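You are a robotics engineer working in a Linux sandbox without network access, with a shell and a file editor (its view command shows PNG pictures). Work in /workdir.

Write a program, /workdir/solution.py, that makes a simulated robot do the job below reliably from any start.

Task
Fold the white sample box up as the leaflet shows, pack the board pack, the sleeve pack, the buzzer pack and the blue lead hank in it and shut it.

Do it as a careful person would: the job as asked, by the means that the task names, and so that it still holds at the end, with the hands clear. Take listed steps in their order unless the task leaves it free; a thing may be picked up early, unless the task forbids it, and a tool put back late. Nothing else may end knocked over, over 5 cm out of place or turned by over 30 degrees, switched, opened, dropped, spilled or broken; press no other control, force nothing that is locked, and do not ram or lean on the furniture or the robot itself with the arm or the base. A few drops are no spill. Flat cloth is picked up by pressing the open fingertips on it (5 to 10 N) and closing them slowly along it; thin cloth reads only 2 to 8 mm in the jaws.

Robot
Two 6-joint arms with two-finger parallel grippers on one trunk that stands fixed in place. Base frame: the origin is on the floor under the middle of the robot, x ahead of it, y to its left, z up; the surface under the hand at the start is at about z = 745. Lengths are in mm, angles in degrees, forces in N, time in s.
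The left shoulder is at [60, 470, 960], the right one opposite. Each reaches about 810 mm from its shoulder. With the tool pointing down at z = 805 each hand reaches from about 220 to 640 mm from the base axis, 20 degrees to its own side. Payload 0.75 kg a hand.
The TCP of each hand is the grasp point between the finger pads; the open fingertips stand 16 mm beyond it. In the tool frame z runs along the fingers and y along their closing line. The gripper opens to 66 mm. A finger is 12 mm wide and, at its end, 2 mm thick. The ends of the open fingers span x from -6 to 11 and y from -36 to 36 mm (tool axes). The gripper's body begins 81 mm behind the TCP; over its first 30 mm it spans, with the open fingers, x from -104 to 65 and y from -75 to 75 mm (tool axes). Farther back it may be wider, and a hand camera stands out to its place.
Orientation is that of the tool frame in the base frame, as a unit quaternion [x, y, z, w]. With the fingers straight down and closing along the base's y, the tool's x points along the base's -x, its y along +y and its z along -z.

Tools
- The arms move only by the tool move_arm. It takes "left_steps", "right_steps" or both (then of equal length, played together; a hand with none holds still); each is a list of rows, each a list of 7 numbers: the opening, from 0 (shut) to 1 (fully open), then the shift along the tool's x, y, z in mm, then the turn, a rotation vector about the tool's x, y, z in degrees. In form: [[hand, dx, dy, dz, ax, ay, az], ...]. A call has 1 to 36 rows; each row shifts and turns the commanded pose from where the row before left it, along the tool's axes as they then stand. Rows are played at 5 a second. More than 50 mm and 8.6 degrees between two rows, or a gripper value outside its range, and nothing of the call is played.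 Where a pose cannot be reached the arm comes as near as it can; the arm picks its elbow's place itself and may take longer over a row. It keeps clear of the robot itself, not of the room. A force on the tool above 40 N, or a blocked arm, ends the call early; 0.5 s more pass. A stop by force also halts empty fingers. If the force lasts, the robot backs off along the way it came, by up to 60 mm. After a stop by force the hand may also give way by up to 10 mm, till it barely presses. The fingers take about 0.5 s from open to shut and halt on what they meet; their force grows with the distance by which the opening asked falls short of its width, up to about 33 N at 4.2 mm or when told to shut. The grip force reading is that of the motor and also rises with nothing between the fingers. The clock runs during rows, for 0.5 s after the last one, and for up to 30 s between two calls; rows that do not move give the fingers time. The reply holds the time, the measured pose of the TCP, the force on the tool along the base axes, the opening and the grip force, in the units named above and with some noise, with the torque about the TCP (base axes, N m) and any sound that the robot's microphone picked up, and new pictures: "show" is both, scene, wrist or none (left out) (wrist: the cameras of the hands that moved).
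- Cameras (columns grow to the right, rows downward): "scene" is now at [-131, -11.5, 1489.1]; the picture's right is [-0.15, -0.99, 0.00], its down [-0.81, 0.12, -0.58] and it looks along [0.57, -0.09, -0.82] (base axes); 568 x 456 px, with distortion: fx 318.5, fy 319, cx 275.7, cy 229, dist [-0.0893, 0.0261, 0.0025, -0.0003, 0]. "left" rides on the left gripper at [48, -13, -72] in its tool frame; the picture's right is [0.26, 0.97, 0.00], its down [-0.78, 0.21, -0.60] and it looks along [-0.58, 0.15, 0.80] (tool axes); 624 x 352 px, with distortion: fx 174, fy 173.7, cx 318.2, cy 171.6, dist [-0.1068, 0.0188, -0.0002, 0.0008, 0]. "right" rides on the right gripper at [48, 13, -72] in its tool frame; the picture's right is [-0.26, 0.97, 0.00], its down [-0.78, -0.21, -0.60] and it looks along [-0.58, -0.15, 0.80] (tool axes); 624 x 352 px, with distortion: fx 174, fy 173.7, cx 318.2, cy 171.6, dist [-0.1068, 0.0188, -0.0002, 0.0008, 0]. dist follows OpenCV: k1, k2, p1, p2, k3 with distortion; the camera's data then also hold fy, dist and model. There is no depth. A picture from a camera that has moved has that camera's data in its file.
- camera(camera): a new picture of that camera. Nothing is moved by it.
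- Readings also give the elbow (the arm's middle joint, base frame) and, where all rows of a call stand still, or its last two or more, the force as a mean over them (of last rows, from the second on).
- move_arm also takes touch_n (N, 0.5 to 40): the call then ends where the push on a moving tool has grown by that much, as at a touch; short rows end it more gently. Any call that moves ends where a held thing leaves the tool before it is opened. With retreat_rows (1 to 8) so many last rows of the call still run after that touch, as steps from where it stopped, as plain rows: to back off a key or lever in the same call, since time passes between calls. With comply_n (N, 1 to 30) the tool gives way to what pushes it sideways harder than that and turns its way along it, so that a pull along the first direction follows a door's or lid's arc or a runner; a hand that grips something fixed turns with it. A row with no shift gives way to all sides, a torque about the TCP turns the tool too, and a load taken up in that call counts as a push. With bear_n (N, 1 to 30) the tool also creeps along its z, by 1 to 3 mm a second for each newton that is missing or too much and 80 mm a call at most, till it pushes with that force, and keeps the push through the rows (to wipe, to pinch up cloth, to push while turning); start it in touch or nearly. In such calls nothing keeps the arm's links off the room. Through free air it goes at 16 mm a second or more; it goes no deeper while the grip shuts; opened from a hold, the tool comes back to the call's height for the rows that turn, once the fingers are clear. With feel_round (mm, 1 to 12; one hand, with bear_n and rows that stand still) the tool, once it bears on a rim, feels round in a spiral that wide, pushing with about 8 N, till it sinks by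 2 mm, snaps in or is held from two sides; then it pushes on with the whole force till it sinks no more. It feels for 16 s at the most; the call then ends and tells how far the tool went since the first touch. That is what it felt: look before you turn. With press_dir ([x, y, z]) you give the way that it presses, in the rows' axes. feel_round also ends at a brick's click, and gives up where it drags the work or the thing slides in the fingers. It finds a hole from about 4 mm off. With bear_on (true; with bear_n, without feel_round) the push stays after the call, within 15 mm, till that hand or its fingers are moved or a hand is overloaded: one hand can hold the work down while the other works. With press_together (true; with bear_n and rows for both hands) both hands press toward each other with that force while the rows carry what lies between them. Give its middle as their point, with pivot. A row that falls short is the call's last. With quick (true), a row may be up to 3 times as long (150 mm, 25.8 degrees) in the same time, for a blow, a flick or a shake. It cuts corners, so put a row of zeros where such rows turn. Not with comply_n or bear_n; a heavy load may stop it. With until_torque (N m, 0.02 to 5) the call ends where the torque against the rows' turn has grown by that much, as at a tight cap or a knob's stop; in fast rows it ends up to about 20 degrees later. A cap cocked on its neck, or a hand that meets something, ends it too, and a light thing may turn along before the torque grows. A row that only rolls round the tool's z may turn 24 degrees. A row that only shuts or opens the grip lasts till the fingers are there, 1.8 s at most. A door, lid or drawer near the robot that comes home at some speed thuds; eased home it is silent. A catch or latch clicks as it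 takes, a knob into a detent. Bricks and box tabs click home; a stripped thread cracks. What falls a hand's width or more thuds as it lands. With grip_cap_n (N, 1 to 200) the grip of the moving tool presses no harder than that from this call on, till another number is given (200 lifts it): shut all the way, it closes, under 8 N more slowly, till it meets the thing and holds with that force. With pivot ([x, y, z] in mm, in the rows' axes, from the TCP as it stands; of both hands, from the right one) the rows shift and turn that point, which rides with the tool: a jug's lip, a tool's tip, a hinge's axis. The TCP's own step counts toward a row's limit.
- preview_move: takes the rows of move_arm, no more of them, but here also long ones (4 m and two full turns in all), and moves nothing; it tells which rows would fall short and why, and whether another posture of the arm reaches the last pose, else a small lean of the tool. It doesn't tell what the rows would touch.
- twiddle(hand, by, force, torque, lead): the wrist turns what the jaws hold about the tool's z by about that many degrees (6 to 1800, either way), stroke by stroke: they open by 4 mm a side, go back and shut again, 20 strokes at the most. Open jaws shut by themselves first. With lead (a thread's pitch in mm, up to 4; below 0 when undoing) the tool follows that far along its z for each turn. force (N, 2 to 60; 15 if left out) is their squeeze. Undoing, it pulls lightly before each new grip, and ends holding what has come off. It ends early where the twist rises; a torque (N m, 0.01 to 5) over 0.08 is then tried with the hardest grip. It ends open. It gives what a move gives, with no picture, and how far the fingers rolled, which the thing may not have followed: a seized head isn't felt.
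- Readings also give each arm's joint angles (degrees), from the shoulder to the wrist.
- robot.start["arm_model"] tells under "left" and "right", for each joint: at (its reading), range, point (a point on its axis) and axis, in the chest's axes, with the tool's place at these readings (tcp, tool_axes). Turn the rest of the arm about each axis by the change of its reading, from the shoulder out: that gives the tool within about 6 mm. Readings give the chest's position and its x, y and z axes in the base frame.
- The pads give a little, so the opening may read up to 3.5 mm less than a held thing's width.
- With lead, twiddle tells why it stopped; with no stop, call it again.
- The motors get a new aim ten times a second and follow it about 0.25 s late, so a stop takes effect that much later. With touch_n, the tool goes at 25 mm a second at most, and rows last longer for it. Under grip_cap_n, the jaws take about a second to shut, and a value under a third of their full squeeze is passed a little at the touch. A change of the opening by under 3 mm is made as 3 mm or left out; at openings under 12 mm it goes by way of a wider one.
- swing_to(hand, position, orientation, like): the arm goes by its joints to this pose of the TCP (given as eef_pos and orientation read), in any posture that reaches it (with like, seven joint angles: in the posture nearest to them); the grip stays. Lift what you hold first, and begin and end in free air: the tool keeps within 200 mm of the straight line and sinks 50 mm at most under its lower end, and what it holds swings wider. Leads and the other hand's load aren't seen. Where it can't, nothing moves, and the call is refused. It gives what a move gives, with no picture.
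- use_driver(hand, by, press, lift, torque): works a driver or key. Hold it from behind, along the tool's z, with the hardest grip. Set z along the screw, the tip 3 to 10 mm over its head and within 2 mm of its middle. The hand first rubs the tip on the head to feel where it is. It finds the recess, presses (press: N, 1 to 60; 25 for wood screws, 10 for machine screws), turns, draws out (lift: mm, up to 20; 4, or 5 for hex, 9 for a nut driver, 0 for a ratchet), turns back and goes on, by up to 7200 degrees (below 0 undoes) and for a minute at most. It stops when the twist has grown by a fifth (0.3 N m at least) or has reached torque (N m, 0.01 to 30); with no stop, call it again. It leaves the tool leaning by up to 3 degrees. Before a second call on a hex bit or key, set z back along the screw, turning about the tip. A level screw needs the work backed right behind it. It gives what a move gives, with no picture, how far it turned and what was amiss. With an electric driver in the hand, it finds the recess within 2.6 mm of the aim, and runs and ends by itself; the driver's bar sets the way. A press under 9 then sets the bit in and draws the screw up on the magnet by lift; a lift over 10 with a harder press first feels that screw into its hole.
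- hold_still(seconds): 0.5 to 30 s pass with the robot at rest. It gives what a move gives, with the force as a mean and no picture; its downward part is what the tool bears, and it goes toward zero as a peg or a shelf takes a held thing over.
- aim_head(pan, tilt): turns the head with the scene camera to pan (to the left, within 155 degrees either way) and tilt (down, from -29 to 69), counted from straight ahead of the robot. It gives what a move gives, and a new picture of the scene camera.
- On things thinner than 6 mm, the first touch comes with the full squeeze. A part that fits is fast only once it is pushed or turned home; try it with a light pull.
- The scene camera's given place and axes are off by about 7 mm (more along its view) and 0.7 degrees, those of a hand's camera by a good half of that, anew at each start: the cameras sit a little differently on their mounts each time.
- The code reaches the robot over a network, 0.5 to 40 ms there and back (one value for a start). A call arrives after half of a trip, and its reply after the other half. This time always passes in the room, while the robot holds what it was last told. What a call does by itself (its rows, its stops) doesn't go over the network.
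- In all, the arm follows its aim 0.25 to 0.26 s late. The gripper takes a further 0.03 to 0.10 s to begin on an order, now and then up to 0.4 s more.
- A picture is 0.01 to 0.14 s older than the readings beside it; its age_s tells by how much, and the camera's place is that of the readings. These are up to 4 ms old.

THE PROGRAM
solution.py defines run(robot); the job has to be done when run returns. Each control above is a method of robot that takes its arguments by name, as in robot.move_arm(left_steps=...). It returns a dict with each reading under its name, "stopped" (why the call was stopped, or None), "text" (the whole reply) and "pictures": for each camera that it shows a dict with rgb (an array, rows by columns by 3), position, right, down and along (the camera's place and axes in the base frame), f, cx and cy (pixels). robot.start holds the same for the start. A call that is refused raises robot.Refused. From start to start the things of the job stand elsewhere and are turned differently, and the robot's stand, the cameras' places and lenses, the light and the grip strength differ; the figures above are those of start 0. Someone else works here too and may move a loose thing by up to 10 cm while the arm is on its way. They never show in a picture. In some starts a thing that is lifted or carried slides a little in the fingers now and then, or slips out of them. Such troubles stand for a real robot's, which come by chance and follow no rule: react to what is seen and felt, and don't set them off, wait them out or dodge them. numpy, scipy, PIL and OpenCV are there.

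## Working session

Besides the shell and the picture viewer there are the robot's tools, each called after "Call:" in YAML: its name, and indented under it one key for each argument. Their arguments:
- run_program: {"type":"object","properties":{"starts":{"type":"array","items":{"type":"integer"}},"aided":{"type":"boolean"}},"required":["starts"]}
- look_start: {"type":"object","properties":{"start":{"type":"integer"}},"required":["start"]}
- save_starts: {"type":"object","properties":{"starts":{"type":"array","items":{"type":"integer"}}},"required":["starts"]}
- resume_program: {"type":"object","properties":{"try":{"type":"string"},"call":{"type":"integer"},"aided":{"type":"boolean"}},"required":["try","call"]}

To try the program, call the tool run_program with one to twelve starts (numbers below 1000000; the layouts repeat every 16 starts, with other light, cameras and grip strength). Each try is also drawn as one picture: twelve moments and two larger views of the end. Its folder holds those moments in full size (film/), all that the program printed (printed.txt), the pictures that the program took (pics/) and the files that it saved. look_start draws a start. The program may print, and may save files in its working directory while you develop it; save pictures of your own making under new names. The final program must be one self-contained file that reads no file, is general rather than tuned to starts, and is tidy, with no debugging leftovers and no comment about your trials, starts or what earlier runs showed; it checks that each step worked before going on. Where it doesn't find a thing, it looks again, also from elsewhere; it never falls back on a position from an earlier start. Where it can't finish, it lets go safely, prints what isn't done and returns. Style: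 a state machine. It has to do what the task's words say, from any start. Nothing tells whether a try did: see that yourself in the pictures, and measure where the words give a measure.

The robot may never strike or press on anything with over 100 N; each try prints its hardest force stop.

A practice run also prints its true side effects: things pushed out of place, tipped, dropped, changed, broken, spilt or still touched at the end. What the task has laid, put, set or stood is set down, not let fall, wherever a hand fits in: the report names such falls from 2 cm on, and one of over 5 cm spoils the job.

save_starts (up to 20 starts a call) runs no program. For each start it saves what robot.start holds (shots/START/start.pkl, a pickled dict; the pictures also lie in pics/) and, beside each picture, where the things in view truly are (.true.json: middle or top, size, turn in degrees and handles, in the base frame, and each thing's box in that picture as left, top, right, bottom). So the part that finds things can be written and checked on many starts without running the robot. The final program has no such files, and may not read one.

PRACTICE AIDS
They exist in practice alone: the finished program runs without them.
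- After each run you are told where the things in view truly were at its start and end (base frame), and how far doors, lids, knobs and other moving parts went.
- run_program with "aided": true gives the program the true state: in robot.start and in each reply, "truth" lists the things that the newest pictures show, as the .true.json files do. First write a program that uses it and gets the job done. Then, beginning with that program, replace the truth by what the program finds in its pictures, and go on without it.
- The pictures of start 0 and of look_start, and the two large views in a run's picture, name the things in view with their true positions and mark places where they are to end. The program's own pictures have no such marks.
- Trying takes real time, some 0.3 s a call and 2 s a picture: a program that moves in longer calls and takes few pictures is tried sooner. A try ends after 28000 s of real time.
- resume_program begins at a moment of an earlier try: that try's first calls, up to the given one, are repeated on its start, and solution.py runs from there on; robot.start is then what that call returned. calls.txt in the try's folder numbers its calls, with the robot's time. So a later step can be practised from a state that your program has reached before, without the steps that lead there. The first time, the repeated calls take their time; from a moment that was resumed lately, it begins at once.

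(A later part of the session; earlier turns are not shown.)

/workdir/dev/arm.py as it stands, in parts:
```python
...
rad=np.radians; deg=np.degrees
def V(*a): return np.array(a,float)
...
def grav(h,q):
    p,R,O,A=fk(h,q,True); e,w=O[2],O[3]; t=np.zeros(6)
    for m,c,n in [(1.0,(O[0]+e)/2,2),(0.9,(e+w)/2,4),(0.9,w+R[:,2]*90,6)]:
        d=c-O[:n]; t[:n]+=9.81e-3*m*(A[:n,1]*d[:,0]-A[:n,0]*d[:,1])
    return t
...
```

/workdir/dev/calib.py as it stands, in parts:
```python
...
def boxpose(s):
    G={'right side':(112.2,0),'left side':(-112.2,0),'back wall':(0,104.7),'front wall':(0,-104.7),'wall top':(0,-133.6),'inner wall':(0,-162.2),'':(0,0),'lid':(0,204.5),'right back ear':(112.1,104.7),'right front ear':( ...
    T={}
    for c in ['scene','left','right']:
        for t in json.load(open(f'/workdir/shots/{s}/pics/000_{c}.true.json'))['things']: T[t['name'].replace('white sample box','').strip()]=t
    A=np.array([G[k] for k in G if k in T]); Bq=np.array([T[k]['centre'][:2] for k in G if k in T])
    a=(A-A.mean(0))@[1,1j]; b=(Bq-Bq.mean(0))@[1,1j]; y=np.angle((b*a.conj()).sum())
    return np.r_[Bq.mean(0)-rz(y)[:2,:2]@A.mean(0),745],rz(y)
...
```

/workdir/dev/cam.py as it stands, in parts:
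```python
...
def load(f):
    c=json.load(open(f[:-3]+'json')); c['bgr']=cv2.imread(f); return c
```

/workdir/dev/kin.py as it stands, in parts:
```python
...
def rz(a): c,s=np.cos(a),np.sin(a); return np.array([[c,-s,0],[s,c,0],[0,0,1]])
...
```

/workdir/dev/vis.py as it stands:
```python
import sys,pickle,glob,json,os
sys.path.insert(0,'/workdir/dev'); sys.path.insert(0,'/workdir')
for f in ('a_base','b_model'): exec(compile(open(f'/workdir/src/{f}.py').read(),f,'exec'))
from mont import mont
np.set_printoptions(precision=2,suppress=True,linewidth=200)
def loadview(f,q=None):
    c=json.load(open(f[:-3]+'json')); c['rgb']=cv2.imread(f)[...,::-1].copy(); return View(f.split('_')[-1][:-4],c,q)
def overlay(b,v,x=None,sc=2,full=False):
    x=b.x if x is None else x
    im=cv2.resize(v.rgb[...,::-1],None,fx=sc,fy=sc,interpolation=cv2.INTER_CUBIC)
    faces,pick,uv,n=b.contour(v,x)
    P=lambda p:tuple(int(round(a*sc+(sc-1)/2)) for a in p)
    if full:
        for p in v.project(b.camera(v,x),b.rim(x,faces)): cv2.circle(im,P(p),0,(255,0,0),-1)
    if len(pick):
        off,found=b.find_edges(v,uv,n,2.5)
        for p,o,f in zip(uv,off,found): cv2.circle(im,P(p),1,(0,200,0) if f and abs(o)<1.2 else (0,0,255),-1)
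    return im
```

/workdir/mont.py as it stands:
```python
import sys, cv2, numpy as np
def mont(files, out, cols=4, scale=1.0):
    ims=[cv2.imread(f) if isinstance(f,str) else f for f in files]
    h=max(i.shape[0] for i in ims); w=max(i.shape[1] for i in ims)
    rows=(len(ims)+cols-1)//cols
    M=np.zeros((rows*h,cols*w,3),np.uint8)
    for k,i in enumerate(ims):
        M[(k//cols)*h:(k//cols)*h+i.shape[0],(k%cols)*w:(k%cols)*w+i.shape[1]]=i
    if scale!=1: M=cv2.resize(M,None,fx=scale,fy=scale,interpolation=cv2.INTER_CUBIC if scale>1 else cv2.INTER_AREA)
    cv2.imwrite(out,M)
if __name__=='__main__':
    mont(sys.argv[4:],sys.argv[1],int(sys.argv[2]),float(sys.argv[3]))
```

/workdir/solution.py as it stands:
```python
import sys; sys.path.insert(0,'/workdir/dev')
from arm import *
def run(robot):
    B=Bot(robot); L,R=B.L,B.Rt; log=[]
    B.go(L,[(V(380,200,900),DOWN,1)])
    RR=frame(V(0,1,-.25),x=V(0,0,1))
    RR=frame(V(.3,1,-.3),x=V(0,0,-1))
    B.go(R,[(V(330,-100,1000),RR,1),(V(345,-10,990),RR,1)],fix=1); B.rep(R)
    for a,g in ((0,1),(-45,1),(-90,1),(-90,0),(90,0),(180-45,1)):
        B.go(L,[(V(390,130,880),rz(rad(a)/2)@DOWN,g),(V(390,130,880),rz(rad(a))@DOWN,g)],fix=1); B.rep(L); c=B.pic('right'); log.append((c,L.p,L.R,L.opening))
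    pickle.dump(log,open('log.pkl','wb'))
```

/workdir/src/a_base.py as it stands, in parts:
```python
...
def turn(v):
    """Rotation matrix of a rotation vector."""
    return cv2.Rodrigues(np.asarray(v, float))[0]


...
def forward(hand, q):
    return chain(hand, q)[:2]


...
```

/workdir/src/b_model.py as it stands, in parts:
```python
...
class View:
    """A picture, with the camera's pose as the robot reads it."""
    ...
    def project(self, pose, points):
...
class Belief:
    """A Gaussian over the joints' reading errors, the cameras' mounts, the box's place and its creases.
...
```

View /workdir/start0/pics/000_scene.png

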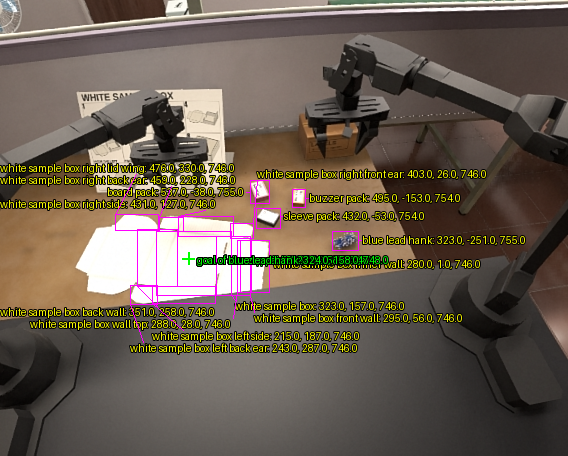

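```bash
cd /workdir; cat dev/t4.py; echo ------; cat dev/t6.py; echo ------; cat dev/t7.py; echo -----; cat dev/calib.py; ls runs/010_start9 | head -20; head -30 runs/010_start9/calls.txt; cat runs/010_start9/solution.py 2>/dev/null
```

```text
from vis import *
from calib import boxpose
import time
out=pickle.load(open('views.pkl','rb')); ims=[]; RES={}
for s in (9,14):
  o,M=boxpose(s); print('true',o,deg(np.arctan2(M[1,0],M[0,0])))
  for sub in (slice(0,None),slice(0,None,3),slice(1,None,3),slice(2,None,3)):
    b=Belief(); b.suppose(b.at['box'][:3],[o[0]+6,o[1]-5,np.arctan2(M[1,0],M[0,0])+.01],[10,10,.02]); t=time.time(); L=[]
    vs=[loadview(f,q) for s_,h,f,x,n,m,C,q,*_ in out if s_==s]
    for v in vs[sub]:
        r=b.fit(v); L.append((r[2],r[3]))
        if r[2]>50: b.adopt(r)
    print(b['box'][[0,1,3]],deg(b['box'][2]),time.time()-t)
    for h in SIDE:
        q=inverse(h,V(400,50*SIDE[h],760),DOWN,V(0,0,0,0,1,0)); 
        print('  ',h,deg(b[h+' joints']),b[h+' mount'][:3],b[h+' glare'],'tip-box',forward(h,q+b[h+' joints'])[0]-forward(h,q)[0]-np.r_[b['box'][:2]-o[:2],b['box'][3]])
    if sub.step is None:
        print(L); ims+=[overlay(b,v,sc=1) for v in vs[1:40:13]]
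        for v in vs:
            r=b.fit(v,reaches=(2.5,2.5)); faces,pick,uv,n=b.contour(v,r[0]); off,found=b.find_edges(v,uv,n,2.5); off-=r[0][b.at[v.name+' glare'][0]]
            pose=b.camera(v,r[0]); P=b.rim(r[0],faces,pick); Nn=np.cross(RIM_WAY[pick],EZ)@M.T
            k=((v.project(pose,P+Nn)-uv)*n).sum(1)
            for i,o_,f,kk in zip(pick,off,found,k):
                if f: RES.setdefault(i,[]).append((o_/kk,kk**2))
mont(ims,'/workdir/v/a.png',3)
names=list(PANELS); E={}
for i,l in RES.items():
    key=(names[RIM_PANEL[i]].replace('left ','').replace('right ',''),round(abs(RIM_WAY[i,0]),2)); E.setdefault(key,[]).extend([(*a,abs(RIM[i,0]),RIM[i,1]) for a in l])
for k,l in sorted(E.items()):
    l=np.array(l); A=np.c_[np.ones(len(l)),(l[:,2]-l[:,2].mean()) if k[1]>.7 else l[:,3]-l[:,3].mean()]; w=np.sqrt(l[:,1])
    print(k,len(l),l[:,2:].mean(0),np.linalg.lstsq(A*w[:,None],l[:,0]*w,rcond=None)[0])
------
from vis import *
from scipy.optimize import least_squares
import arm as A
D=pickle.load(open('obs.pkl','rb'))
def run(key,extra):
    G=D[key]; h=key[1]
    names=dict(off=[.03]*6,mount=[3.5]*3+[.006]*3,glare=[.3],box=[1,1,.5,.002]); names.update(extra)
    idx={};n=0
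    for k,v in names.items(): idx[k]=slice(n,n+len(v)); n+=len(v)
    sig=np.concatenate(list(names.values()))
    def res(z):
        z=z*sig; g=lambda k,m:z[idx[k]] if k in idx else np.zeros(m); R_=[]
        for v,P,uv,nn,lean,x0,sd in G:
            gr=A.grav(h,v.q); dq=g('off',6)+g('flex',6)*gr+g('sgn',6)*np.tanh(gr/.03)+g('lean',6)*lean+g('sin',6)*np.sin(v.q)+g('cos',6)*np.cos(v.q)+g('gain',6)*v.q
            p0,R0=forward(h,v.q); p1,R1=forward(h,v.q+dq); p,R=p1+R1@R0.T@(v.place-p0),R1@R0.T@v.axes; m=g('mount',6)
            p,R=p+R@m[:3],R@turn(m[3:]); bx=g('box',4); c=V(400,150,745)
            u=v.project((p,R),(P-c)@rz(bx[3]).T+c+bx[:3]); k=g('intr',5); w=(u-v.centre)/v.focal
            u=u+w*v.focal*(k[:2]+k[4]*(w*w).sum(1)[:,None])+k[2:4]
            R_.append(((uv-u)*nn).sum(1)-g('glare',1))
        return R_
    o=least_squares(lambda z:np.r_[np.concatenate(res(z))/.6,z],np.zeros(n),loss='soft_l1',f_scale=1)
    r=np.concatenate(res(o.x)); z=o.x*sig
    print(key,list(extra),'rms',r.std().round(3),'free',np.mean([g[6] for g in G]).round(3),{k:(z[idx[k]] if k in('mount','glare','box') else z[idx[k]]*[100,100,1,1,100] if k=='intr' else deg(z[idx[k]])) for k in idx if k in extra or not extra})
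for key in D:
    for ex in ({},dict(intr=[.01,.01,2,2,.01]),dict(flex=[.003]*6),dict(sgn=[.01]*6),dict(lean=[.005]*6),dict(sin=[.01]*6,cos=[.01]*6)): run(key,ex)
------
from vis import *
from scipy.optimize import least_squares
import arm as A
D=pickle.load(open('obs.pkl','rb'))
def run(key,extra):
    G=D[key]; h=key[1]
    names=dict(off=[.03]*6,mount=[3.5]*3+[.006]*3,glare=[.3],box=[4,4,4,.01]); names.update(extra)
    idx={};n=0
    for k,v in names.items(): idx[k]=slice(n,n+len(v)); n+=len(v)
    sig=np.concatenate(list(names.values()))
    def res(z):
        z=z*sig; g=lambda k,m:z[idx[k]] if k in idx else np.zeros(m); R_=[]
        for v,P,uv,nn,lean,x0,sd in G:
            gr=A.grav(h,v.q); dq=g('off',6)+g('flex',6)*gr+g('sgn',6)*np.tanh(gr/.03)+g('lean',6)*lean+g('sin',6)*np.sin(v.q)+g('cos',6)*np.cos(v.q)+g('gain',6)*v.q
            p0,R0=forward(h,v.q); p1,R1=forward(h,v.q+dq); p,R=p1+R1@R0.T@(v.place-p0),R1@R0.T@v.axes; m=g('mount',6); ln=g('len',3); _,_,O,AX=chain(h,v.q); p=p+ln[0]*unit(O[2]-O[1])+ln[1]*unit(O[3]-O[2]); tw=g('tw',6); ax=np.cross(AX[[0,2,3,4]],AX[[1,3,4,5]]); ax=np.r_[ax,[EX,EY]]; OO=O[[1,2,3,3,0,0]]; p=p+(np.cross(ax,p-OO)*tw[:,None]).sum(0); R=turn(tw@ax)@R
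            p,R=p+R@m[:3],R@turn(m[3:]); bx=g('box',4); c=V(400,150,745)
            u=v.project((p,R),(P-c)@rz(bx[3]).T+c+bx[:3]); k=g('intr',5); w=(u-v.centre)/v.focal
            u=u+w*v.focal*(k[:2]+k[4]*(w*w).sum(1)[:,None])+k[2:4]
            R_.append(((uv-u)*nn).sum(1)-g('glare',1))
        return R_
    o=least_squares(lambda z:np.r_[np.concatenate(res(z))/.6,z],np.zeros(n),loss='soft_l1',f_scale=1)
    r=np.concatenate(res(o.x)); z=o.x*sig
    if VERB: print([round(float(np.sqrt((a*a).mean())),1) for a in res(o.x)])
    print(key,list(extra),'rms',r.std().round(3),'free',np.mean([g[6] for g in G]).round(3),{k:(z[idx[k]] if k in('mount','glare','box','len') else z[idx[k]]*[100,100,1,1,100] if k=='intr' else deg(z[idx[k]])) for k in idx if k in extra or not extra})

for key in D:
    for ex in ({},dict(len=[3]*3),dict(tw=[.01]*6),dict(gain=[.01]*6)): VERB=not ex; run(key,ex)
-----
import sys,pickle,glob,json; sys.path.insert(0,'/workdir/dev'); sys.path.insert(0,'/workdir')
from arm import *; from cam import *; from mont import mont
from scipy.ndimage import map_coordinates as mc
def states(d):
    out=[]
    with open(d+'/states.pkl','rb') as f:
        try:
            while 1: out.append(pickle.load(f))
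        except EOFError: pass
    return out
def boxpose(s):
    G={'right side':(112.2,0),'left side':(-112.2,0),'back wall':(0,104.7),'front wall':(0,-104.7),'wall top':(0,-133.6),'inner wall':(0,-162.2),'':(0,0),'lid':(0,204.5),'right back ear':(112.1,104.7),'right front ear':(112.1,-104.7),'left back ear':(-112.1,104.7),'left front ear':(-112.1,-104.7)}
    T={}
    for c in ['scene','left','right']:
        for t in json.load(open(f'/workdir/shots/{s}/pics/000_{c}.true.json'))['things']: T[t['name'].replace('white sample box','').strip()]=t
    A=np.array([G[k] for k in G if k in T]); Bq=np.array([T[k]['centre'][:2] for k in G if k in T])
    a=(A-A.mean(0))@[1,1j]; b=(Bq-Bq.mean(0))@[1,1j]; y=np.angle((b*a.conj()).sum())
    return np.r_[Bq.mean(0)-rz(y)[:2,:2]@A.mean(0),745],rz(y)
def sample(poly,step=5):
    P=[];T=[]
    for a,b in zip(poly,np.roll(poly,-1,0)):
        l=np.linalg.norm(b-a)
        if l<6: continue
        n=max(1,int(l/step))
        for k in range(n): P.append(a+(b-a)*(k+.5)/n); T.append((b-a)/l)
    return np.array(P),np.array(T)
def moved(c,x):
    R=rm(x[3:]); d=dict(c); d['position']=np.array(c['position'])+x[:3]
    for k in ('right','down','along'): d[k]=R@np.array(c[k])
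    return d
def fit(c,P,N,rs=(30,30,20,20,10,10,5,5,3,3,3)):
    im=cv2.GaussianBlur(c['bgr'].astype('f4'),(0,0),.8); H,W=im.shape[:2]
    w=im.reshape(-1,3); w=np.median(w[w[:,0]>np.percentile(w[:,0],97)],0); im=im/w
    white=im[...,0]; brown=(im[...,2]-im[...,0])/(im[...,2]+im[...,0]+.05)
    x=np.zeros(6)
    for r in rs:
        cc=moved(c,x); uv=proj(cc,P); n=proj(cc,P+N*.5)-uv; t=proj(cc,P+np.cross([0,0,1],N)*.5)-uv
        m=np.c_[t[:,1],-t[:,0]]; m/=np.linalg.norm(m,axis=1)[:,None]; m*=np.sign((m*n).sum(1))[:,None]
        d=P-cc['position']; ok=(d@cc['along']>.4*np.linalg.norm(d,axis=1))&(uv[:,0]>4)&(uv[:,0]<W-5)&(uv[:,1]>4)&(uv[:,1]<H-5)
        s=np.arange(-r-3,r+3.01,.5); S=uv[:,None]+s[None,:,None]*m[:,None]
        a=mc(white,[S[...,1],S[...,0]],order=1,mode='nearest'); b=mc(brown,[S[...,1],S[...,0]],order=1,mode='nearest')
        g=(a[:,4:-8]-a[:,8:-4])*(b[:,12:]>.13)*(a[:,:-12]>.55)*(np.abs(b[:,:-12])<.1); k=g.argmax(1); i=np.arange(len(P)); ok&=g[i,k]>.15
        g0=a[:,4:-8]-a[:,8:-4]; k=k.clip(1,g.shape[1]-2); sub=.5*(g0[i,k-1]-g0[i,k+1])/(g0[i,k-1]-2*g0[i,k]+g0[i,k+1]-1e-9)
        e=s[k+6]+.5*sub.clip(-1,1)
        J=np.stack([((proj(moved(c,x+dx),P)-uv)*m).sum(1)/dx.sum() for dx in np.diag([.1]*3+[1e-3]*3)],1)
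        dx=np.zeros(6); pr=np.diag(1/V(10,10,10,.07,.07,.07)**2)
        for it in range(4):
            res=e-J@dx; sg=max(.4,r/5); wt=ok/(1+(res/sg)**2)**(1+(r<6))/sg**2/4
            A=J.T@(J*wt[:,None])+pr; dx=np.linalg.solve(A,J.T@(wt*e)-pr@x)
        x=x+dx
    res=e-J@dx
    return x,int((ok&(abs(res)<1)).sum()),int(ok.sum()),np.linalg.inv(A)
def rect(c,o,M,sc=2.):
    Y,X=np.meshgrid(np.arange(340,-210,-1/sc),np.arange(155,-155,-1/sc))
    P=o+np.dstack([X,Y,X*0+3])@M.T; uv=proj(c,P).astype('f4'); d=P-c['position']; dist=np.linalg.norm(d,axis=2)
    im=cv2.remap(c['bgr'],uv[...,0],uv[...,1],cv2.INTER_CUBIC)
    ok=(d@np.array(c['along'])>.5*dist)&(uv[...,0]>2)&(uv[...,0]<620)&(uv[...,1]>2)&(uv[...,1]<350)
    return im,ok,dist,-d[...,2]/dist,uv
calls.txt
film
film.png
pics
printed.txt
solution.py
states.pkl
1 2.6 s move_arm
2 4.9 s move_arm
3 7.8 s move_arm
4 10.0 s move_arm
5 12.5 s move_arm
6 15.4 s move_arm
7 17.6 s move_arm
8 20.7 s move_arm
9 23.6 s move_arm
10 28.0 s move_arm
11 31.7 s move_arm
12 35.3 s move_arm
13 39.8 s move_arm
14 44.6 s move_arm
15 50.6 s move_arm
16 52.9 s move_arm
17 57.9 s move_arm
18 62.2 s move_arm
19 64.7 s move_arm
20 67.1 s move_arm
21 70.6 s move_arm
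22 74.5 s move_arm
23 77.9 s move_arm
24 81.2 s move_arm
25 85.8 s move_arm
26 88.3 s move_arm
27 91.1 s move_arm
28 96.0 s move_arm
29 99.9 s move_arm
30 101.7 s move_arm
import sys; sys.path.insert(0,'/workdir/dev')
from arm import *
def ok(a,pts):
    q=a.qd
    for p,R,g in pts:
        q2=ik(a.h,p,R,q)
        if q2 is None or q2[4]<.35 or q2[4]>2.0 or q2[2]<.5 or q2[2]>2.5 or q2[1]>1.15 or np.abs(q2[[3,5]]).max()>2.9 or np.abs(q2-q).max()>.3: return False
        w=p-R[:,2]*200
        if w[0]<260 and w[2]<950 or p[0]<270: return False
        q=q2
    return True
def run(robot):
    B=Bot(robot); L,R=B.L,B.Rt; rng=np.random.default_rng(1)
    c,M=B.boxframe(); W=lambda *p:c+M@V(*p); log=[]
    for a,o,n in ((L,R,26),(R,L,14)):
        B.go(o,[(V(300,SIDE[o.h]*480,1080),DOWN)])
        for k in range(n):
            while 1:
                Rr=rm(np.r_[rng.uniform(-.6,.6,2),0])@rz(rng.uniform(-2,2))@DOWN
                t=W(rng.uniform(-100,100),rng.uniform(-160,200),0); d=Rr@unit(V(-.15,0,1)); h=rng.uniform(130,260)
                p=t+d*h/d[2]-Rr@V(48,0,-72)
                if p[2]<800 or p[0]>520: continue
                pts=a.line([(p,Rr,[1,0,.5][k%3])],step=35,ang=7)
                if ok(a,pts): break
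            r=B.play({a:pts+[pts[-1]]*2},show='wrist'); B.rep(a)
            log.append((a.h,r,a.lean.copy()))
    B.go(R,[(V(300,-480,1080),DOWN)]); B.pic('scene'); log.append(('scene',B.r,None))
    pickle.dump(log,open('log.pkl','wb'))
```

```bash
cd /workdir/dev; cat t5.py; cat t2.py | head -40; cat t3.py; OMP_NUM_THREADS=1 timeout 500 python3 t7.py 2>&1 | head -40
```

```text
from vis import *
from calib import boxpose
from scipy.optimize import least_squares
out=pickle.load(open('views.pkl','rb')); D={}
for s in (9,14):
    o,M=boxpose(s); b=Belief(); b.suppose(b.at['box'][:3],[o[0],o[1],np.arctan2(M[1,0],M[0,0])],[.1,.1,.001])
    vs=[(loadview(f,q),lean) for s_,h,f,x,n,m,C,q,lean,*_ in out if s_==s]
    for v,l in vs:
        r=b.fit(v)
        if r[2]>50: b.adopt(r)
    for v,l in vs:
        b.suppose(b.at['jitter'],0,[4]*3+[.02]*3)
        r=b.fit(v); faces,pick,uv,n=b.contour(v,r[0]); off,found=b.find_edges(v,uv,n,2.5)
        found&=abs(off-r[0][b.at[v.name+' glare'][0]])<1.2
        if found.sum()<40: continue
        D.setdefault((s,v.name),[]).append((v,b.rim(r[0],faces,pick)[found],(uv+off[:,None]*n)[found],n[found],l,b.x.copy(),np.std(off[found])))
pickle.dump(D,open('obs.pkl','wb'))
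from calib import *
half=np.array([(30,-187.5),(31,-190.5),(64,-190.5),(65,-187.5),(81.5,-187.5),(84,-131),(90,-131),(90,-134),(126,-134),(136,-114),(136,-76),(138,-76),(138,76),(136,76),(136,114),(126,134),(90,134),(85,134),(84,137),(96,148),(109,165),(121,188),(121,258),(82,273),(82,279),(78,279),(63,318)],float)
poly=np.r_[half,half[::-1]*[-1,1]]
P,T=sample(poly,4); N=np.c_[T[:,1],-T[:,0],0*T[:,0]]
acc=0;ws=0; out=[]
for s in (9,14):
    o,M=boxpose(s); ST=states(f'/workdir/runs/010_start{s}')
    for f in sorted(glob.glob(f'/workdir/runs/010_start{s}/pics/*t.png'))[2:]:
        c=load(f); PP=o+np.c_[P,0*P[:,0]+3]@M.T; NN=N@M.T
        best=None
        for r0 in ((30,30,20,20),(15,15)):
            r=fit(c,PP,NN,r0+(10,10,5,5,3,3,3))
            if best is None or r[1]>best[1]: best=r
        x,n,m,C=best; h='left' if 'left' in f else 'right'
        a=min((st[1][0][h] for st in ST),key=lambda a:np.linalg.norm(a.p+a.R@V(48,-13*SIDE[h],-72)-c['position']))
        out.append((s,h,f,x,n,m,C,a.q,a.lean,a.p,a.R,a.opening))
        if n<80 or n<.8*m: continue
        im,ok,dist,cs,uv=rect(moved(c,x),o,M)
        ok&=cv2.erode((im[...,2]>.33*np.percentile(im[...,2],95)).astype('u1'),np.ones((9,9)))>0
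        w=ok*(cs/dist*150)**3; acc=acc+im*w[...,None]/np.percentile(im[ok][:,1],90)*220; ws=ws+w
pickle.dump(out,open('views.pkl','wb'))
acc=acc+acc[::-1]; ws=ws+ws[::-1]
im=(acc/(ws[...,None]+1e-9)).clip(0,255).astype('u1')[:311]
im=cv2.resize(im,None,fx=1.5,fy=1.5,interpolation=cv2.INTER_CUBIC)
for x,y in half: cv2.circle(im,(int((340-y)*3+.7),int((155-x)*3+.7)),1,(0,0,255),-1)
for y in range(-200,340,20): cv2.line(im,((340-y)*3,0),((340-y)*3,8),(0,255,0)); cv2.putText(im,str(y),((340-y)*3,20),0,.35,(0,255,0))
for x in range(-140,150,20): cv2.line(im,(0,(155-x)*3),(8,(155-x)*3),(0,255,0)); cv2.putText(im,str(x),(10,(155-x)*3+4),0,.35,(0,255,0))
cv2.imwrite('/workdir/v/a.png',im)
for o in out[:40]: print(o[0],o[1],o[2][-12:-9],o[3][:3],deg(o[10].T@o[3][3:]),o[4],o[5],np.sqrt(np.diag(o[6]))[:3].max().round(1))
from calib import *
from scipy.optimize import minimize
np.set_printoptions(precision=2)
out=pickle.load(open('views.pkl','rb'))
pr=np.diag(1/V(10,10,10,.07,.07,.07)**2)
groups={}
for s,h,f,x,n,m,C,q,lean,p,R,op in out:
    if n<80 or n<.72*m: continue
    I=np.linalg.inv(C)-pr; I=I+1e-4*pr; Cd=np.linalg.inv(I); y=Cd@np.linalg.inv(C)@x
    pp,RR,O,A=fk(h,q,True); cp=p+R@V(48,-13*SIDE[h],-72); J=np.vstack([np.cross(A,cp-O).T,A.T]); g=grav(h,q)
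    # gravity moment of the hand about the wrist, tool axes
    gt=R.T@V(0,0,-1)
    Jt=np.vstack([np.cross(R.T,cp-(p-R[:,2]*110)).T,R])
    Jw=np.vstack([np.cross(np.eye(3),cp-O[0]).T,np.eye(3)])
    F=dict(off=J,flex=J*g,sgn=J*np.tanh(g/.03),lean=J*lean,mp=np.vstack([R,0*R]),mr=np.vstack([0*R,R]),bp=np.vstack([np.eye(3),0*R]),br=Jw,hand=Jt[:,:2]*gt[[1,0]],sin=J*np.sin(q),cos=J*np.cos(q),s2=J*np.sin(2*q),c2=J*np.cos(2*q),gain=J*q)
    groups.setdefault((s,h),[]).append((y,Cd,F,J))
def solve(sig,noise,verbose=False):
    tot=0
    for k,G in groups.items():
        Fm=np.vstack([np.hstack([g[2][n]*sig[n] for n in sig]) for g in G]); y=np.concatenate([g[0] for g in G])
        from scipy.linalg import block_diag
        Cn=block_diag(*[g[1]*noise[0]**2+(g[3]*rad(noise[1:])**2)@g[3].T for g in G]); K=Cn+Fm@Fm.T
        a=np.linalg.solve(K,y); tot+=.5*y@a+.5*np.linalg.slogdet(K)[1]
        if verbose:
            w=Fm.T@a; i=0; print(k,len(G))
            for n in sig:
                m=G[0][2][n].shape[1]; v=w[i:i+m]*sig[n]; i+=m; print('   ',n,v if n in('mp','bp') else deg(v))
    return tot
base=dict(off=.02,mp=3.,mr=.006,bp=.5)
def opt(names,v=False):
    d=dict(base); d.update({n:.005 for n in names}); ks=list(d)
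    f=lambda z:solve(dict(zip(ks,np.exp(z[:len(ks)]))),np.exp(z[len(ks):]))
    o=minimize(f,np.log([*d.values(),1,*[.2]*6]),method='L-BFGS-B',options=dict(maxiter=25))
    z=np.exp(o.x); print(names,round(o.fun,1),{k:round(float(a if k in('mp','bp') else deg(a)),2) for k,a in zip(ks,z)},z[len(ks):])
    if v: solve(dict(zip(ks,z)),z[len(ks):],True)
for n in ([],['flex'],['sgn'],['lean'],['hand'],['sin','cos'],['gain']): opt(n)
opt(['flex','sgn','lean','hand','gain'],True)
[0.5, 0.5, 1.8, 0.4, 0.7, 1.9, 0.5, 1.8, 0.4, 0.6, 1.1, 0.4, 1.7, 2.3, 0.4, 2.2, 0.4, 0.3, 0.3, 0.4, 0.7, 0.9, 1.0, 0.5, 1.4, 0.5]
(9, 'left') [] rms 1.022 free 0.292 {'off': array([ 0.3, -0.4,  0.4, -1.7,  0.9,  1.2]), 'mount': array([-3.2,  1.8,  2.7, -0. ,  0. ,  0. ]), 'glare': array([-0.1]), 'box': array([-2.3,  0.8,  0.6,  0. ])}
(9, 'left') ['len'] rms 0.943 free 0.292 {'len': array([1.5, 3. , 0. ])}
(9, 'left') ['tw'] rms 1.012 free 0.292 {'tw': array([ 0. ,  0.1,  0.2,  0.1,  0. , -0. ])}
(9, 'left') ['gain'] rms 0.905 free 0.292 {'gain': array([0.5, 0.6, 0.4, 0.2, 0.3, 0. ])}
[0.9, 0.4, 1.4, 0.4, 1.4, 0.4, 0.5, 0.5, 0.3, 0.2, 0.3, 0.4, 0.4, 0.5]
(9, 'right') [] rms 0.694 free 0.221 {'off': array([ 0.7,  0.6, -0.1, -2.4, -0.8,  0.5]), 'mount': array([ 1. ,  1.2,  8.2, -0. , -0. , -0. ]), 'glare': array([-0.]), 'box': array([ 0.4, -0.3, -1.3,  0. ])}
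(9, 'right') ['len'] rms 0.692 free 0.221 {'len': array([0.5, 0.3, 0. ])}
(9, 'right') ['tw'] rms 0.502 free 0.221 {'tw': array([ 0.2,  0.1,  0.1,  0.1, -0.4, -0.4])}
(9, 'right') ['gain'] rms 0.688 free 0.221 {'gain': array([ 0.3,  0.1, -0.1,  0.1,  0.1,  0.1])}
[0.4, 0.3, 2.4, 0.4, 0.5, 1.1, 0.4, 0.6, 1.7, 0.5, 0.8, 0.6, 0.5, 0.6, 0.5, 0.3, 0.7, 1.5, 0.3, 0.3, 2.3, 0.4, 0.3, 0.6, 0.3, 0.6]
(14, 'left') [] rms 0.88 free 0.292 {'off': array([ 1.1,  0.3, -0.7, -3. ,  0.2,  1.5]), 'mount': array([ 2.4, -2.1, -2.2, -0. ,  0. , -0. ]), 'glare': array([-0.3]), 'box': array([ 2.4, -0.2,  0.9, -0. ])}
(14, 'left') ['len'] rms 0.871 free 0.292 {'len': array([0.4, 1. , 0. ])}
(14, 'left') ['tw'] rms 0.88 free 0.292 {'tw': array([ 0.1, -0.1, -0.1, -0.1,  0. , -0.1])}
(14, 'left') ['gain'] rms 0.854 free 0.292 {'gain': array([ 0.2,  0.1,  0. ,  0.1, -0. ,  0. ])}
[0.3, 0.3, 0.3, 0.3, 0.3, 0.2, 0.4, 0.5, 0.6, 0.4, 0.3, 0.2, 0.3, 0.7]
(14, 'right') [] rms 0.386 free 0.235 {'off': array([ 1.5,  0.1, -0. , -5.1, -0.1,  2.4]), 'mount': array([-2. ,  2.1, -2.6,  0. ,  0. ,  0. ]), 'glare': array([0.]), 'box': array([-0.4, -2.6, -0.1,  0. ])}
(14, 'right') ['len'] rms 0.349 free 0.235 {'len': array([2.5, 2.9, 0. ])}
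(14, 'right') ['tw'] rms 0.363 free 0.235 {'tw': array([-0.1,  0.1, -0. , -0. , -0.6,  0.4])}
(14, 'right') ['gain'] rms 0.344 free 0.235 {'gain': array([ 0.5,  0.3,  0.2, -0. ,  0.1,  0. ])}
```

```bash
cd /workdir/dev; cat > t8.py <<'E'
from vis import *
from scipy.optimize import least_squares
import arm as A
D=pickle.load(open('obs.pkl','rb'))
D={k:[(v.place,v.axes,v.q,v.focal,v.centre,v.dist,P,uv,nn,lean) for v,P,uv,nn,lean,x0,sd in G] for k,G in D.items()}
pickle.dump(D,open('obs2.pkl','wb'))
E
OMP_NUM_THREADS=1 python3 t8.py; rm obs.pkl; cat > t8.py <<'E'
from vis import *
from scipy.optimize import least_squares
import arm as A
D=pickle.load(open('obs2.pkl','rb'))
class W: pass
def one(h,g,dq,m,bx,gl):
    place,axes,q,focal,centre,dist,P,uv,nn,lean=g
    v=W(); v.focal,v.centre,v.dist=focal,centre,dist
    p0,R0=forward(h,q); p1,R1=forward(h,q+dq); p,R=p1+R1@R0.T@(place-p0),R1@R0.T@axes
    p,R=p+R@m[:3],R@turn(m[3:]); c=V(400,150,745)
    u=View.project(v,(p,R),(P-c)@rz(bx[3]).T+c+bx[:3])
    return ((uv-u)*nn).sum(1)-gl
for key,G in D.items():
    h=key[1]; sig=np.r_[[.03]*6,[3.5]*3,[.006]*3,1,1,.3,.003,.3]
    use=np.ones(len(G),bool)
    for it in range(4):
        f=lambda z,S:[one(h,g,z[:6],z[6:12],z[12:16],z[16]) for g,u in zip(G,S) if u]
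        o=least_squares(lambda z:np.r_[np.concatenate(f(z*sig,use))/.6,z],np.zeros(17),loss='soft_l1'); z=o.x*sig
        e=V(*[np.sqrt((a*a).mean()) for a in f(z,use|True)]); use=e<.7
    print(key,deg(z[:6]),z[6:9],deg(z[9:12]),z[12:15])
    for g,ee in zip(G,e):
        # best single joint
        best=[]
        for j in range(6):
            o=least_squares(lambda d:one(h,g,z[:6]+np.eye(6)[j]*d[0],z[6:12],z[12:16],z[16]),[0.]); best.append((np.sqrt((o.fun**2).mean()),j,deg(o.x[0])))
        best.sort()
        print(f'{ee:.1f}',' '.join(f'j{j}:{d:+.2f}({r:.2f})' for r,j,d in best[:2]),'q',deg(g[2]).round(),'g',A.grav(h,g[2])[3:],'lean',g[9].round().astype(int))
E
OMP_NUM_THREADS=1 python3 t8.py
```

```text
(9, 'left') [ 0.4 -0.   0.3 -1.7  1.   1.1] [-3.4  2.9  2.2] [0.1 0.1 0.1] [-3.4  1.3 -0.2]
0.5 j4:+0.08(0.47) j3:-0.05(0.49) q [ 63.  25.  93. -16.  81.  80.] g [ 0.2 -0.3  0. ] lean [ 1  1  1 -1 -1  1]
0.5 j1:+0.10(0.28) j2:+0.06(0.33) q [ 49.  -7. 129.   1.  33. 105.] g [-0.   0.3  0. ] lean [-1 -1  1  1 -1  1]
2.1 j3:-0.36(1.32) j5:-0.88(1.44) q [ 57.   5. 111. -28.  54. 100.] g [ 0.3  0.1 -0. ] lean [ 1  1 -1 -1  1 -1]
0.4 j5:+0.19(0.39) j0:-0.04(0.40) q [ 58.  20.  94. -19.  65. 144.] g [ 0.2  0.  -0. ] lean [-1  1 -1  1  1  1]
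0.4 j0:+0.04(0.34) j5:-0.12(0.34) q [ 68.  37.  62. -15. 104.  88.] g [ 0.2 -0.3  0. ] lean [ 1  1 -1 -1  1 -1]
2.2 j0:-0.64(1.77) j3:-0.29(2.05) q [ 40.  51.  60.  -0. 105.  77.] g [ 0.  -0.5 -0. ] lean [-1  1 -1  1  1 -1]
0.6 j2:+0.13(0.50) j1:+0.09(0.56) q [ 75.  44.  62. -25.  83.  56.] g [ 0.3 -0.1 -0. ] lean [ 1  1 -1 -1 -1 -1]
2.2 j2:+0.33(1.36) j5:+1.02(1.56) q [ 16.  28.  93.  32.  65. -26.] g [-0.3 -0.1 -0. ] lean [-1  1 -1  1  1 -1]
0.3 j1:-0.04(0.28) j5:+0.14(0.30) q [ 52.  53.  49.  -9. 103. 123.] g [ 0.1 -0.3  0. ] lean [ 1  1 -1  1  1  1]
0.8 j2:+0.10(0.67) j1:+0.09(0.72) q [ 66.  20. 104. -33.  63.  54.] g [ 0.3 -0.1  0. ] lean [ 1 -1  1 -1 -1 -1]
1.3 j5:-0.57(1.05) j3:-0.13(1.21) q [ 40.  59.  37.  11. 106.  93.] g [-0.1 -0.3  0. ] lean [-1  1 -1  1  1  1]
0.3 j4:-0.02(0.29) j3:-0.02(0.29) q [ 31.  14.  95.  18.  54. -39.] g [-0.2  0.2 -0. ] lean [-1 -1  1  1 -1 -1]
1.8 j5:+0.83(1.42) j3:+0.22(1.64) q [19. 43. 75. 29. 90. 70.] g [-0.3 -0.4  0. ] lean [-1  1  1  1  1  1]
2.9 j1:+0.30(2.21) j2:+0.17(2.46) q [ 27.  10. 123.  10.  45. -91.] g [-0.1  0.   0. ] lean [-1 -1  1  1 -1 -1]
0.4 j5:+0.25(0.36) j2:+0.04(0.37) q [ 39.  47.  54.  18.  87. -72.] g [-0.2 -0.1 -0. ] lean [ 1  1 -1  1  1  1]
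2.5 j0:-0.62(1.96) j3:-0.32(2.26) q [44. 44. 70. -6. 95. 69.] g [ 0.1 -0.4  0. ] lean [-1  1 -1  1  1  1]
0.5 j1:+0.04(0.39) j2:+0.05(0.41) q [ 38.  39.  77.  24.  52. -56.] g [-0.2  0.1 -0. ] lean [-1  1 -1  1  1 -1]
0.3 j3:-0.06(0.28) j0:-0.02(0.28) q [ 31. -26. 142.  27.  32. -58.] g [-0.2  0.4  0. ] lean [-1 -1  1 -1  1  1]
0.3 j0:-0.02(0.29) j5:+0.07(0.30) q [ 43.  25.  99.  23.  33. -67.] g [-0.1  0.3 -0. ] lean [ 1  1 -1 -1  1  1]
0.4 j1:-0.03(0.29) j0:-0.04(0.30) q [36. 43. 74. 16. 48. 19.] g [-0.1  0.2 -0. ] lean [-1  1 -1  0  1  1]
0.4 j3:+0.05(0.33) j4:+0.05(0.34) q [ 56.  31.  97. -43.  62. -12.] g [ 0.4 -0.2  0. ] lean [ 1 -1  1 -1 -1 -1]
0.3 j4:-0.03(0.31) j2:-0.01(0.33) q [ 31.  32.  92.  28.  39. -24.] g [-0.2  0.2  0. ] lean [-1  1  1  1 -1 -1]
1.2 j5:-0.87(0.92) j3:-0.17(1.09) q [ 35.  36.  65.  -3.  91. -72.] g [ 0.  -0.2 -0. ] lean [ 1  0 -1 -1  1 -1]
0.5 j4:-0.09(0.34) j3:+0.10(0.39) q [36. 28. 88. 17. 59. 41.] g [-0.2  0.1  0. ] lean [ 1 -1  1  0 -1  1]
1.6 j5:+0.60(1.29) j4:+0.25(1.36) q [ 46.  26.  89. -20.  61.  32.] g [ 0.2  0.  -0. ] lean [ 1 -1  1 -1 -1 -1]
0.3 j0:+0.01(0.30) j3:+0.01(0.31) q [ 73.  34.  89. -38.  45. 130.] g [0.3 0.1 0. ] lean [ 1  1 -1 -1  1  1]
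(9, 'right') [ 0.7  0.5 -0.  -2.4 -1.   0.5] [1.1 1.1 8. ] [-0.1 -0.3 -0.1] [ 0.1 -0.2 -1.5]
1.0 j4:-0.21(0.77) j2:-0.09(0.83) q [ 57.  28.  84. -19.  41.  -1.] g [0.2 0.3 0. ] lean [ 1  1 -1 -1 -1 -1]
0.4 j1:+0.04(0.27) j2:+0.04(0.27) q [ 67.  38.  67. -11.  60.  23.] g [0.1 0.2 0. ] lean [ 1  1 -1  1  1  1]
1.7 j5:-0.80(1.19) j0:+0.20(1.22) q [ 41.  56.  39.  39.  90. -53.] g [-0.5 -0.1 -0. ] lean [-1  1 -1  1  1 -1]
0.3 j0:-0.03(0.23) j1:-0.03(0.23) q [ 56.  17. 105.  18.  34.  97.] g [-0.1  0.3  0. ] lean [ 1 -1  1 -1  1  1]
1.6 j5:-0.72(1.14) j0:+0.15(1.29) q [44. 31. 81. 25. 65. 52.] g [-0.3  0.  -0. ] lean [-1  1 -1 -1  1 -1]
0.5 j3:-0.12(0.33) j0:-0.05(0.35) q [ 65.  42.  72.  -4.  36. -44.] g [ 0.   0.4 -0. ] lean [ 1  1 -1  0 -1 -1]
0.4 j3:+0.04(0.34) j0:+0.02(0.34) q [61. 32. 82.  1. 41. 17.] g [-0.   0.3  0. ] lean [-1 -1  1  1  1  1]
0.5 j2:+0.07(0.32) j3:+0.09(0.34) q [ 75.  39.  65. -22.  54. 153.] g [ 0.2  0.3 -0. ] lean [ 1  1 -1 -1  1  1]
0.3 j1:-0.05(0.20) j3:-0.05(0.24) q [ 61.  44.  58. -13.  74.  46.] g [0.2 0.1 0. ] lean [-1  1 -1 -1  1 -1]
0.3 j4:-0.02(0.25) j5:-0.06(0.26) q [ 64.  42.  78.  -2.  38. 102.] g [ 0.   0.3 -0. ] lean [ 1 -1  1  1 -1  1]
0.3 j0:+0.02(0.23) j3:+0.05(0.24) q [ 58.  12. 106. -22.  34. -29.] g [0.1 0.3 0. ] lean [-1 -1  1  1 -1 -1]
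0.3 j0:+0.03(0.30) j4:+0.03(0.31) q [ 54.  48.  56.  29.  69. -63.] g [-0.3  0.1  0. ] lean [-1  1 -1  1  1 -1]
0.3 j1:-0.03(0.25) j2:-0.03(0.28) q [41. 56. 51. 32. 85. 55.] g [-0.4 -0.2  0. ] lean [-1  1  1  1  1  1]
0.4 j4:-0.20(0.28) j2:-0.05(0.38) q [ 76.  50.  59. -33.  71. 145.] g [ 0.4 -0.   0. ] lean [ 1  1 -1 -1  1  1]
(14, 'left') [ 1.   0.4 -0.9 -3.   0.3  1.5] [ 2.3 -1.8 -2.4] [-0.1  0.1 -0.1] [ 2.7 -0.2  1. ]
0.4 j5:-0.12(0.32) j0:+0.04(0.34) q [ 58.  13. 112. -18.  73.  77.] g [ 0.2 -0.2 -0. ] lean [ 1  1  1 -1 -1  1]
0.3 j1:+0.01(0.27) j0:-0.01(0.27) q [ 30. -18. 139.  16.  36.  77.] g [-0.1  0.3  0. ] lean [-1 -1  1  1 -1 -1]
2.5 j3:-0.41(1.58) j5:-0.91(1.58) q [ 44. -11. 128. -27.  47.  88.] g [ 0.2  0.2 -0. ] lean [ 1  1 -1 -1  1  1]
0.4 j5:+0.18(0.34) j3:+0.04(0.35) q [ 48.   7. 113. -20.  56. 137.] g [0.2 0.  0. ] lean [ 1  1 -1  1  1  1]
0.4 j2:-0.05(0.40) j0:+0.05(0.40) q [ 64.  21.  89. -16.  93.  87.] g [ 0.2 -0.3 -0. ] lean [ 1  1 -1 -1  1 -1]
1.2 j4:-0.19(0.90) j2:-0.16(0.99) q [33. 39. 83. -4. 93. 70.] g [ 0.  -0.5 -0. ] lean [-1  1 -1  1  1 -1]
0.4 j2:+0.15(0.29) j4:+0.08(0.35) q [ 75.  27.  96. -35.  77. 164.] g [ 0.4 -0.3  0. ] lean [ 1  1 -1 -1  1  1]
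0.5 j2:+0.10(0.43) j4:+0.08(0.46) q [ 70.  29.  89. -27.  70.  57.] g [ 0.3 -0.1  0. ] lean [-1  1 -1  1  1 -1]
1.8 j5:+1.08(1.19) j2:+0.25(1.27) q [  3.  25.  98.  30.  69. -38.] g [-0.3 -0.2 -0. ] lean [-1  1 -1  1  1 -1]
0.4 j5:+0.19(0.37) j1:-0.03(0.41) q [ 44.  38.  78. -11.  89. 118.] g [ 0.1 -0.3  0. ] lean [ 1  1 -1  1  1  1]
0.9 j2:+0.13(0.68) j1:+0.13(0.74) q [ 59.   7. 124. -36.  55.  53.] g [ 0.3 -0.1 -0. ] lean [ 1 -1  1 -1 -1 -1]
0.4 j0:-0.03(0.29) j3:-0.05(0.30) q [32. 45. 64.  7. 94. 83.] g [-0.1 -0.3 -0. ] lean [-1  1 -1  1  1  1]
0.4 j5:-0.20(0.37) j4:-0.04(0.41) q [ 36. -10. 138.  24.  22. -34.] g [-0.1  0.4 -0. ] lean [-1 -1  1  1 -1 -1]
0.5 j2:+0.05(0.45) j4:+0.08(0.45) q [ 49.  53.  54.  -8.  83. -46.] g [ 0.1 -0.1  0. ] lean [ 1  1 -1 -1  1 -1]
0.5 j0:+0.04(0.45) j3:+0.04(0.46) q [ 25.  51.  60.   8.  88. -23.] g [-0.1 -0.3 -0. ] lean [-1  1  0  1  1  1]
0.3 j4:-0.03(0.28) j0:-0.03(0.28) q [ 16.   8. 104.  22.  57. -56.] g [-0.2  0.1 -0. ] lean [-1 -1  1  1 -1 -1]
0.8 j2:-0.16(0.49) j1:-0.20(0.50) q [40. 41. 58.  2. 98. 44.] g [-0.  -0.2 -0. ] lean [ 1  1 -1  1  1  1]
1.5 j5:+0.86(1.16) j3:+0.33(1.31) q [ 9. 39. 83. 24. 90. 61.] g [-0.3 -0.4  0. ] lean [-1  1  1  1 -1  1]
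0.3 j1:+0.04(0.27) j2:+0.02(0.30) q [  11.    2.  133.   12.   44. -107.] g [-0.1  0.  -0. ] lean [-1 -1  1  1 -1 -1]
0.2 j5:+0.14(0.20) j4:+0.02(0.23) q [ 29.  36.  73.  17.  83. -84.] g [-0.2 -0.2 -0. ] lean [ 1  1 -1  1  1  1]
2.4 j3:-0.48(1.62) j0:-0.68(1.74) q [ 37.  33.  91. -10.  84.  64.] g [ 0.1 -0.4  0. ] lean [-1  1 -1  1  1  1]
0.3 j5:+0.07(0.32) j0:+0.03(0.32) q [ 26.  -8. 133.  43.  27.  33.] g [-0.2  0.2 -0. ] lean [-1 -1  1  1 -1 -1]
0.3 j1:+0.02(0.29) j3:-0.04(0.29) q [ 26.  31.  92.  28.  51. -72.] g [-0.2  0.  -0. ] lean [ 1  1 -1 -1  1 -1]
0.6 j2:-0.06(0.44) j5:+0.22(0.47) q [ 23.  45.  75. -19.  93.  68.] g [ 0.2 -0.4 -0. ] lean [-1  1 -1  1  1  1]
0.3 j0:-0.04(0.27) j4:-0.03(0.29) q [ 29.  17. 111.  33.  34. -89.] g [-0.2  0.2  0. ] lean [-1  1 -1  1  1 -1]
0.7 j3:+0.12(0.53) j1:-0.05(0.55) q [23. 35. 89. 22. 45.  1.] g [-0.2  0.1 -0. ] lean [-1  1 -1 -1  1  1]
(14, 'right') [ 1.5  0.1 -0.  -5.1 -0.1  2.4] [-2.   2.2 -2.5] [0.3 0.1 0.1] [-0.4 -2.4 -0. ]
0.3 j5:-0.10(0.24) j1:-0.02(0.25) q [ 60.  34.  76.  19.  43. -28.] g [-0.2  0.3  0. ] lean [ 1  1 -1  1  1 -1]
0.3 j0:-0.01(0.30) j5:+0.05(0.31) q [ 61.  55.  35. -15.  63.  -5.] g [ 0.2  0.3 -0. ] lean [ 1  1 -1 -1  1  1]
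0.3 j1:+0.03(0.27) j2:+0.02(0.28) q [ 60.  32.  80.  12.  43. 107.] g [-0.1  0.3  0. ] lean [-1 -1  1  1 -1  1]
0.3 j0:-0.03(0.23) j4:-0.03(0.24) q [49. 51. 45. 23. 78. 63.] g [-0.3  0.1  0. ] lean [-1  1 -1  1  1 -1]
0.3 j3:+0.03(0.28) j0:+0.01(0.28) q [64. 53. 44. -1. 58. 21.] g [ 0.   0.3 -0. ] lean [ 1  0  1 -1 -1 -1]
0.2 j0:+0.01(0.19) j5:-0.06(0.21) q [ 66.  64.  33.  -3.  60. 104.] g [0.  0.3 0. ] lean [ 1  1 -1 -1  1  1]
0.4 j5:-0.18(0.32) j1:+0.04(0.33) q [ 62.  32.  74. -20.  46. -30.] g [0.2 0.3 0. ] lean [-1 -1  1 -1 -1 -1]
0.5 j4:-0.09(0.45) j0:+0.03(0.50) q [ 73.  33.  70. -33.  42.   7.] g [ 0.3  0.4 -0. ] lean [ 1  1 -1 -1 -1  1]
0.6 j0:+0.02(0.54) j4:-0.05(0.54) q [ 67.  58.  38. -25.  61. -19.] g [0.3 0.3 0. ] lean [-1  1 -1  1  1 -1]
0.4 j0:+0.01(0.40) j4:-0.02(0.40) q [ 72.  49.  54. -11.  41. 104.] g [ 0.1  0.5 -0. ] lean [ 1 -1  1 -1 -1  1]
0.3 j4:+0.02(0.26) j2:+0.01(0.26) q [ 60.  28.  74. -11.  51.  -9.] g [0.1 0.4 0. ] lean [-1 -1  1 -1 -1 -1]
0.2 j5:-0.12(0.20) j4:+0.02(0.21) q [ 67.  29.  94. -37.  25. 152.] g [0.2 0.3 0. ] lean [ 1  1  1 -1 -1  1]
0.3 j0:+0.02(0.30) j3:+0.03(0.30) q [ 74.  52.  41. -18.  76.   7.] g [ 0.2  0.1 -0. ] lean [ 1  1 -1 -1  1 -1]
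0.8 j4:-0.06(0.72) j0:+0.04(0.74) q [64. 54. 42.  1. 60. 74.] g [-0.   0.3  0. ] lean [-1 -1  1  1 -1  1]
```

```bash
cd /workdir/dev; cat > t9.py <<'E'
from vis import *
from calib import boxpose
out=pickle.load(open('views.pkl','rb'))
s=9; o,M=boxpose(s); b=Belief()
b.x[b.at['box'][:4]]=[o[0]-3.4,o[1]+1.3,np.arctan2(M[1,0],M[0,0]),-.2]
b.x[b.at['left joints']]=rad([.4,0,.3,-1.7,1,1.1]); b.x[b.at['left mount']]=[-3.4,2.9,2.2,*rad([.1,.1,.1])]
vs=[loadview(f,q) for s_,h,f,x,n,m,C,q,*_ in out if s_==s and h=='left']
fs=[f for s_,h,f,x,n,m,C,q,*_ in out if s_==s and h=='left']
print([json.load(open(f[:-3]+'json')).get('age_s') for f in fs])
print(json.load(open(fs[2][:-3]+'json')))
mont([overlay(b,vs[i],sc=2,full=True) for i in (2,5,7,13)],'/workdir/v/a.png',2,.75)
E
OMP_NUM_THREADS=1 python3 t9.py
```

```text
[0.04, 0.022, 0.025, 0.038, 0.02, 0.023, 0.038, 0.043, 0.028, 0.046, 0.029, 0.048, 0.025, 0.025, 0.038, 0.036, 0.021, 0.025, 0.028, 0.045, 0.029, 0.045, 0.028, 0.024, 0.038, 0.019]
{'position': [277.7, 141.3, 994.4], 'right': [-0.6206, 0.7305, -0.285], 'down': [0.2557, 0.5322, 0.8071], 'along': [0.7413, 0.428, -0.517], 'f': 174.0, 'cx': 318.2, 'cy': 171.6, 'fy': 173.7, 'dist': [-0.1068, 0.0188, -0.0002, 0.0008, 0], 'model': 'radial', 'age_s': 0.025}
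```

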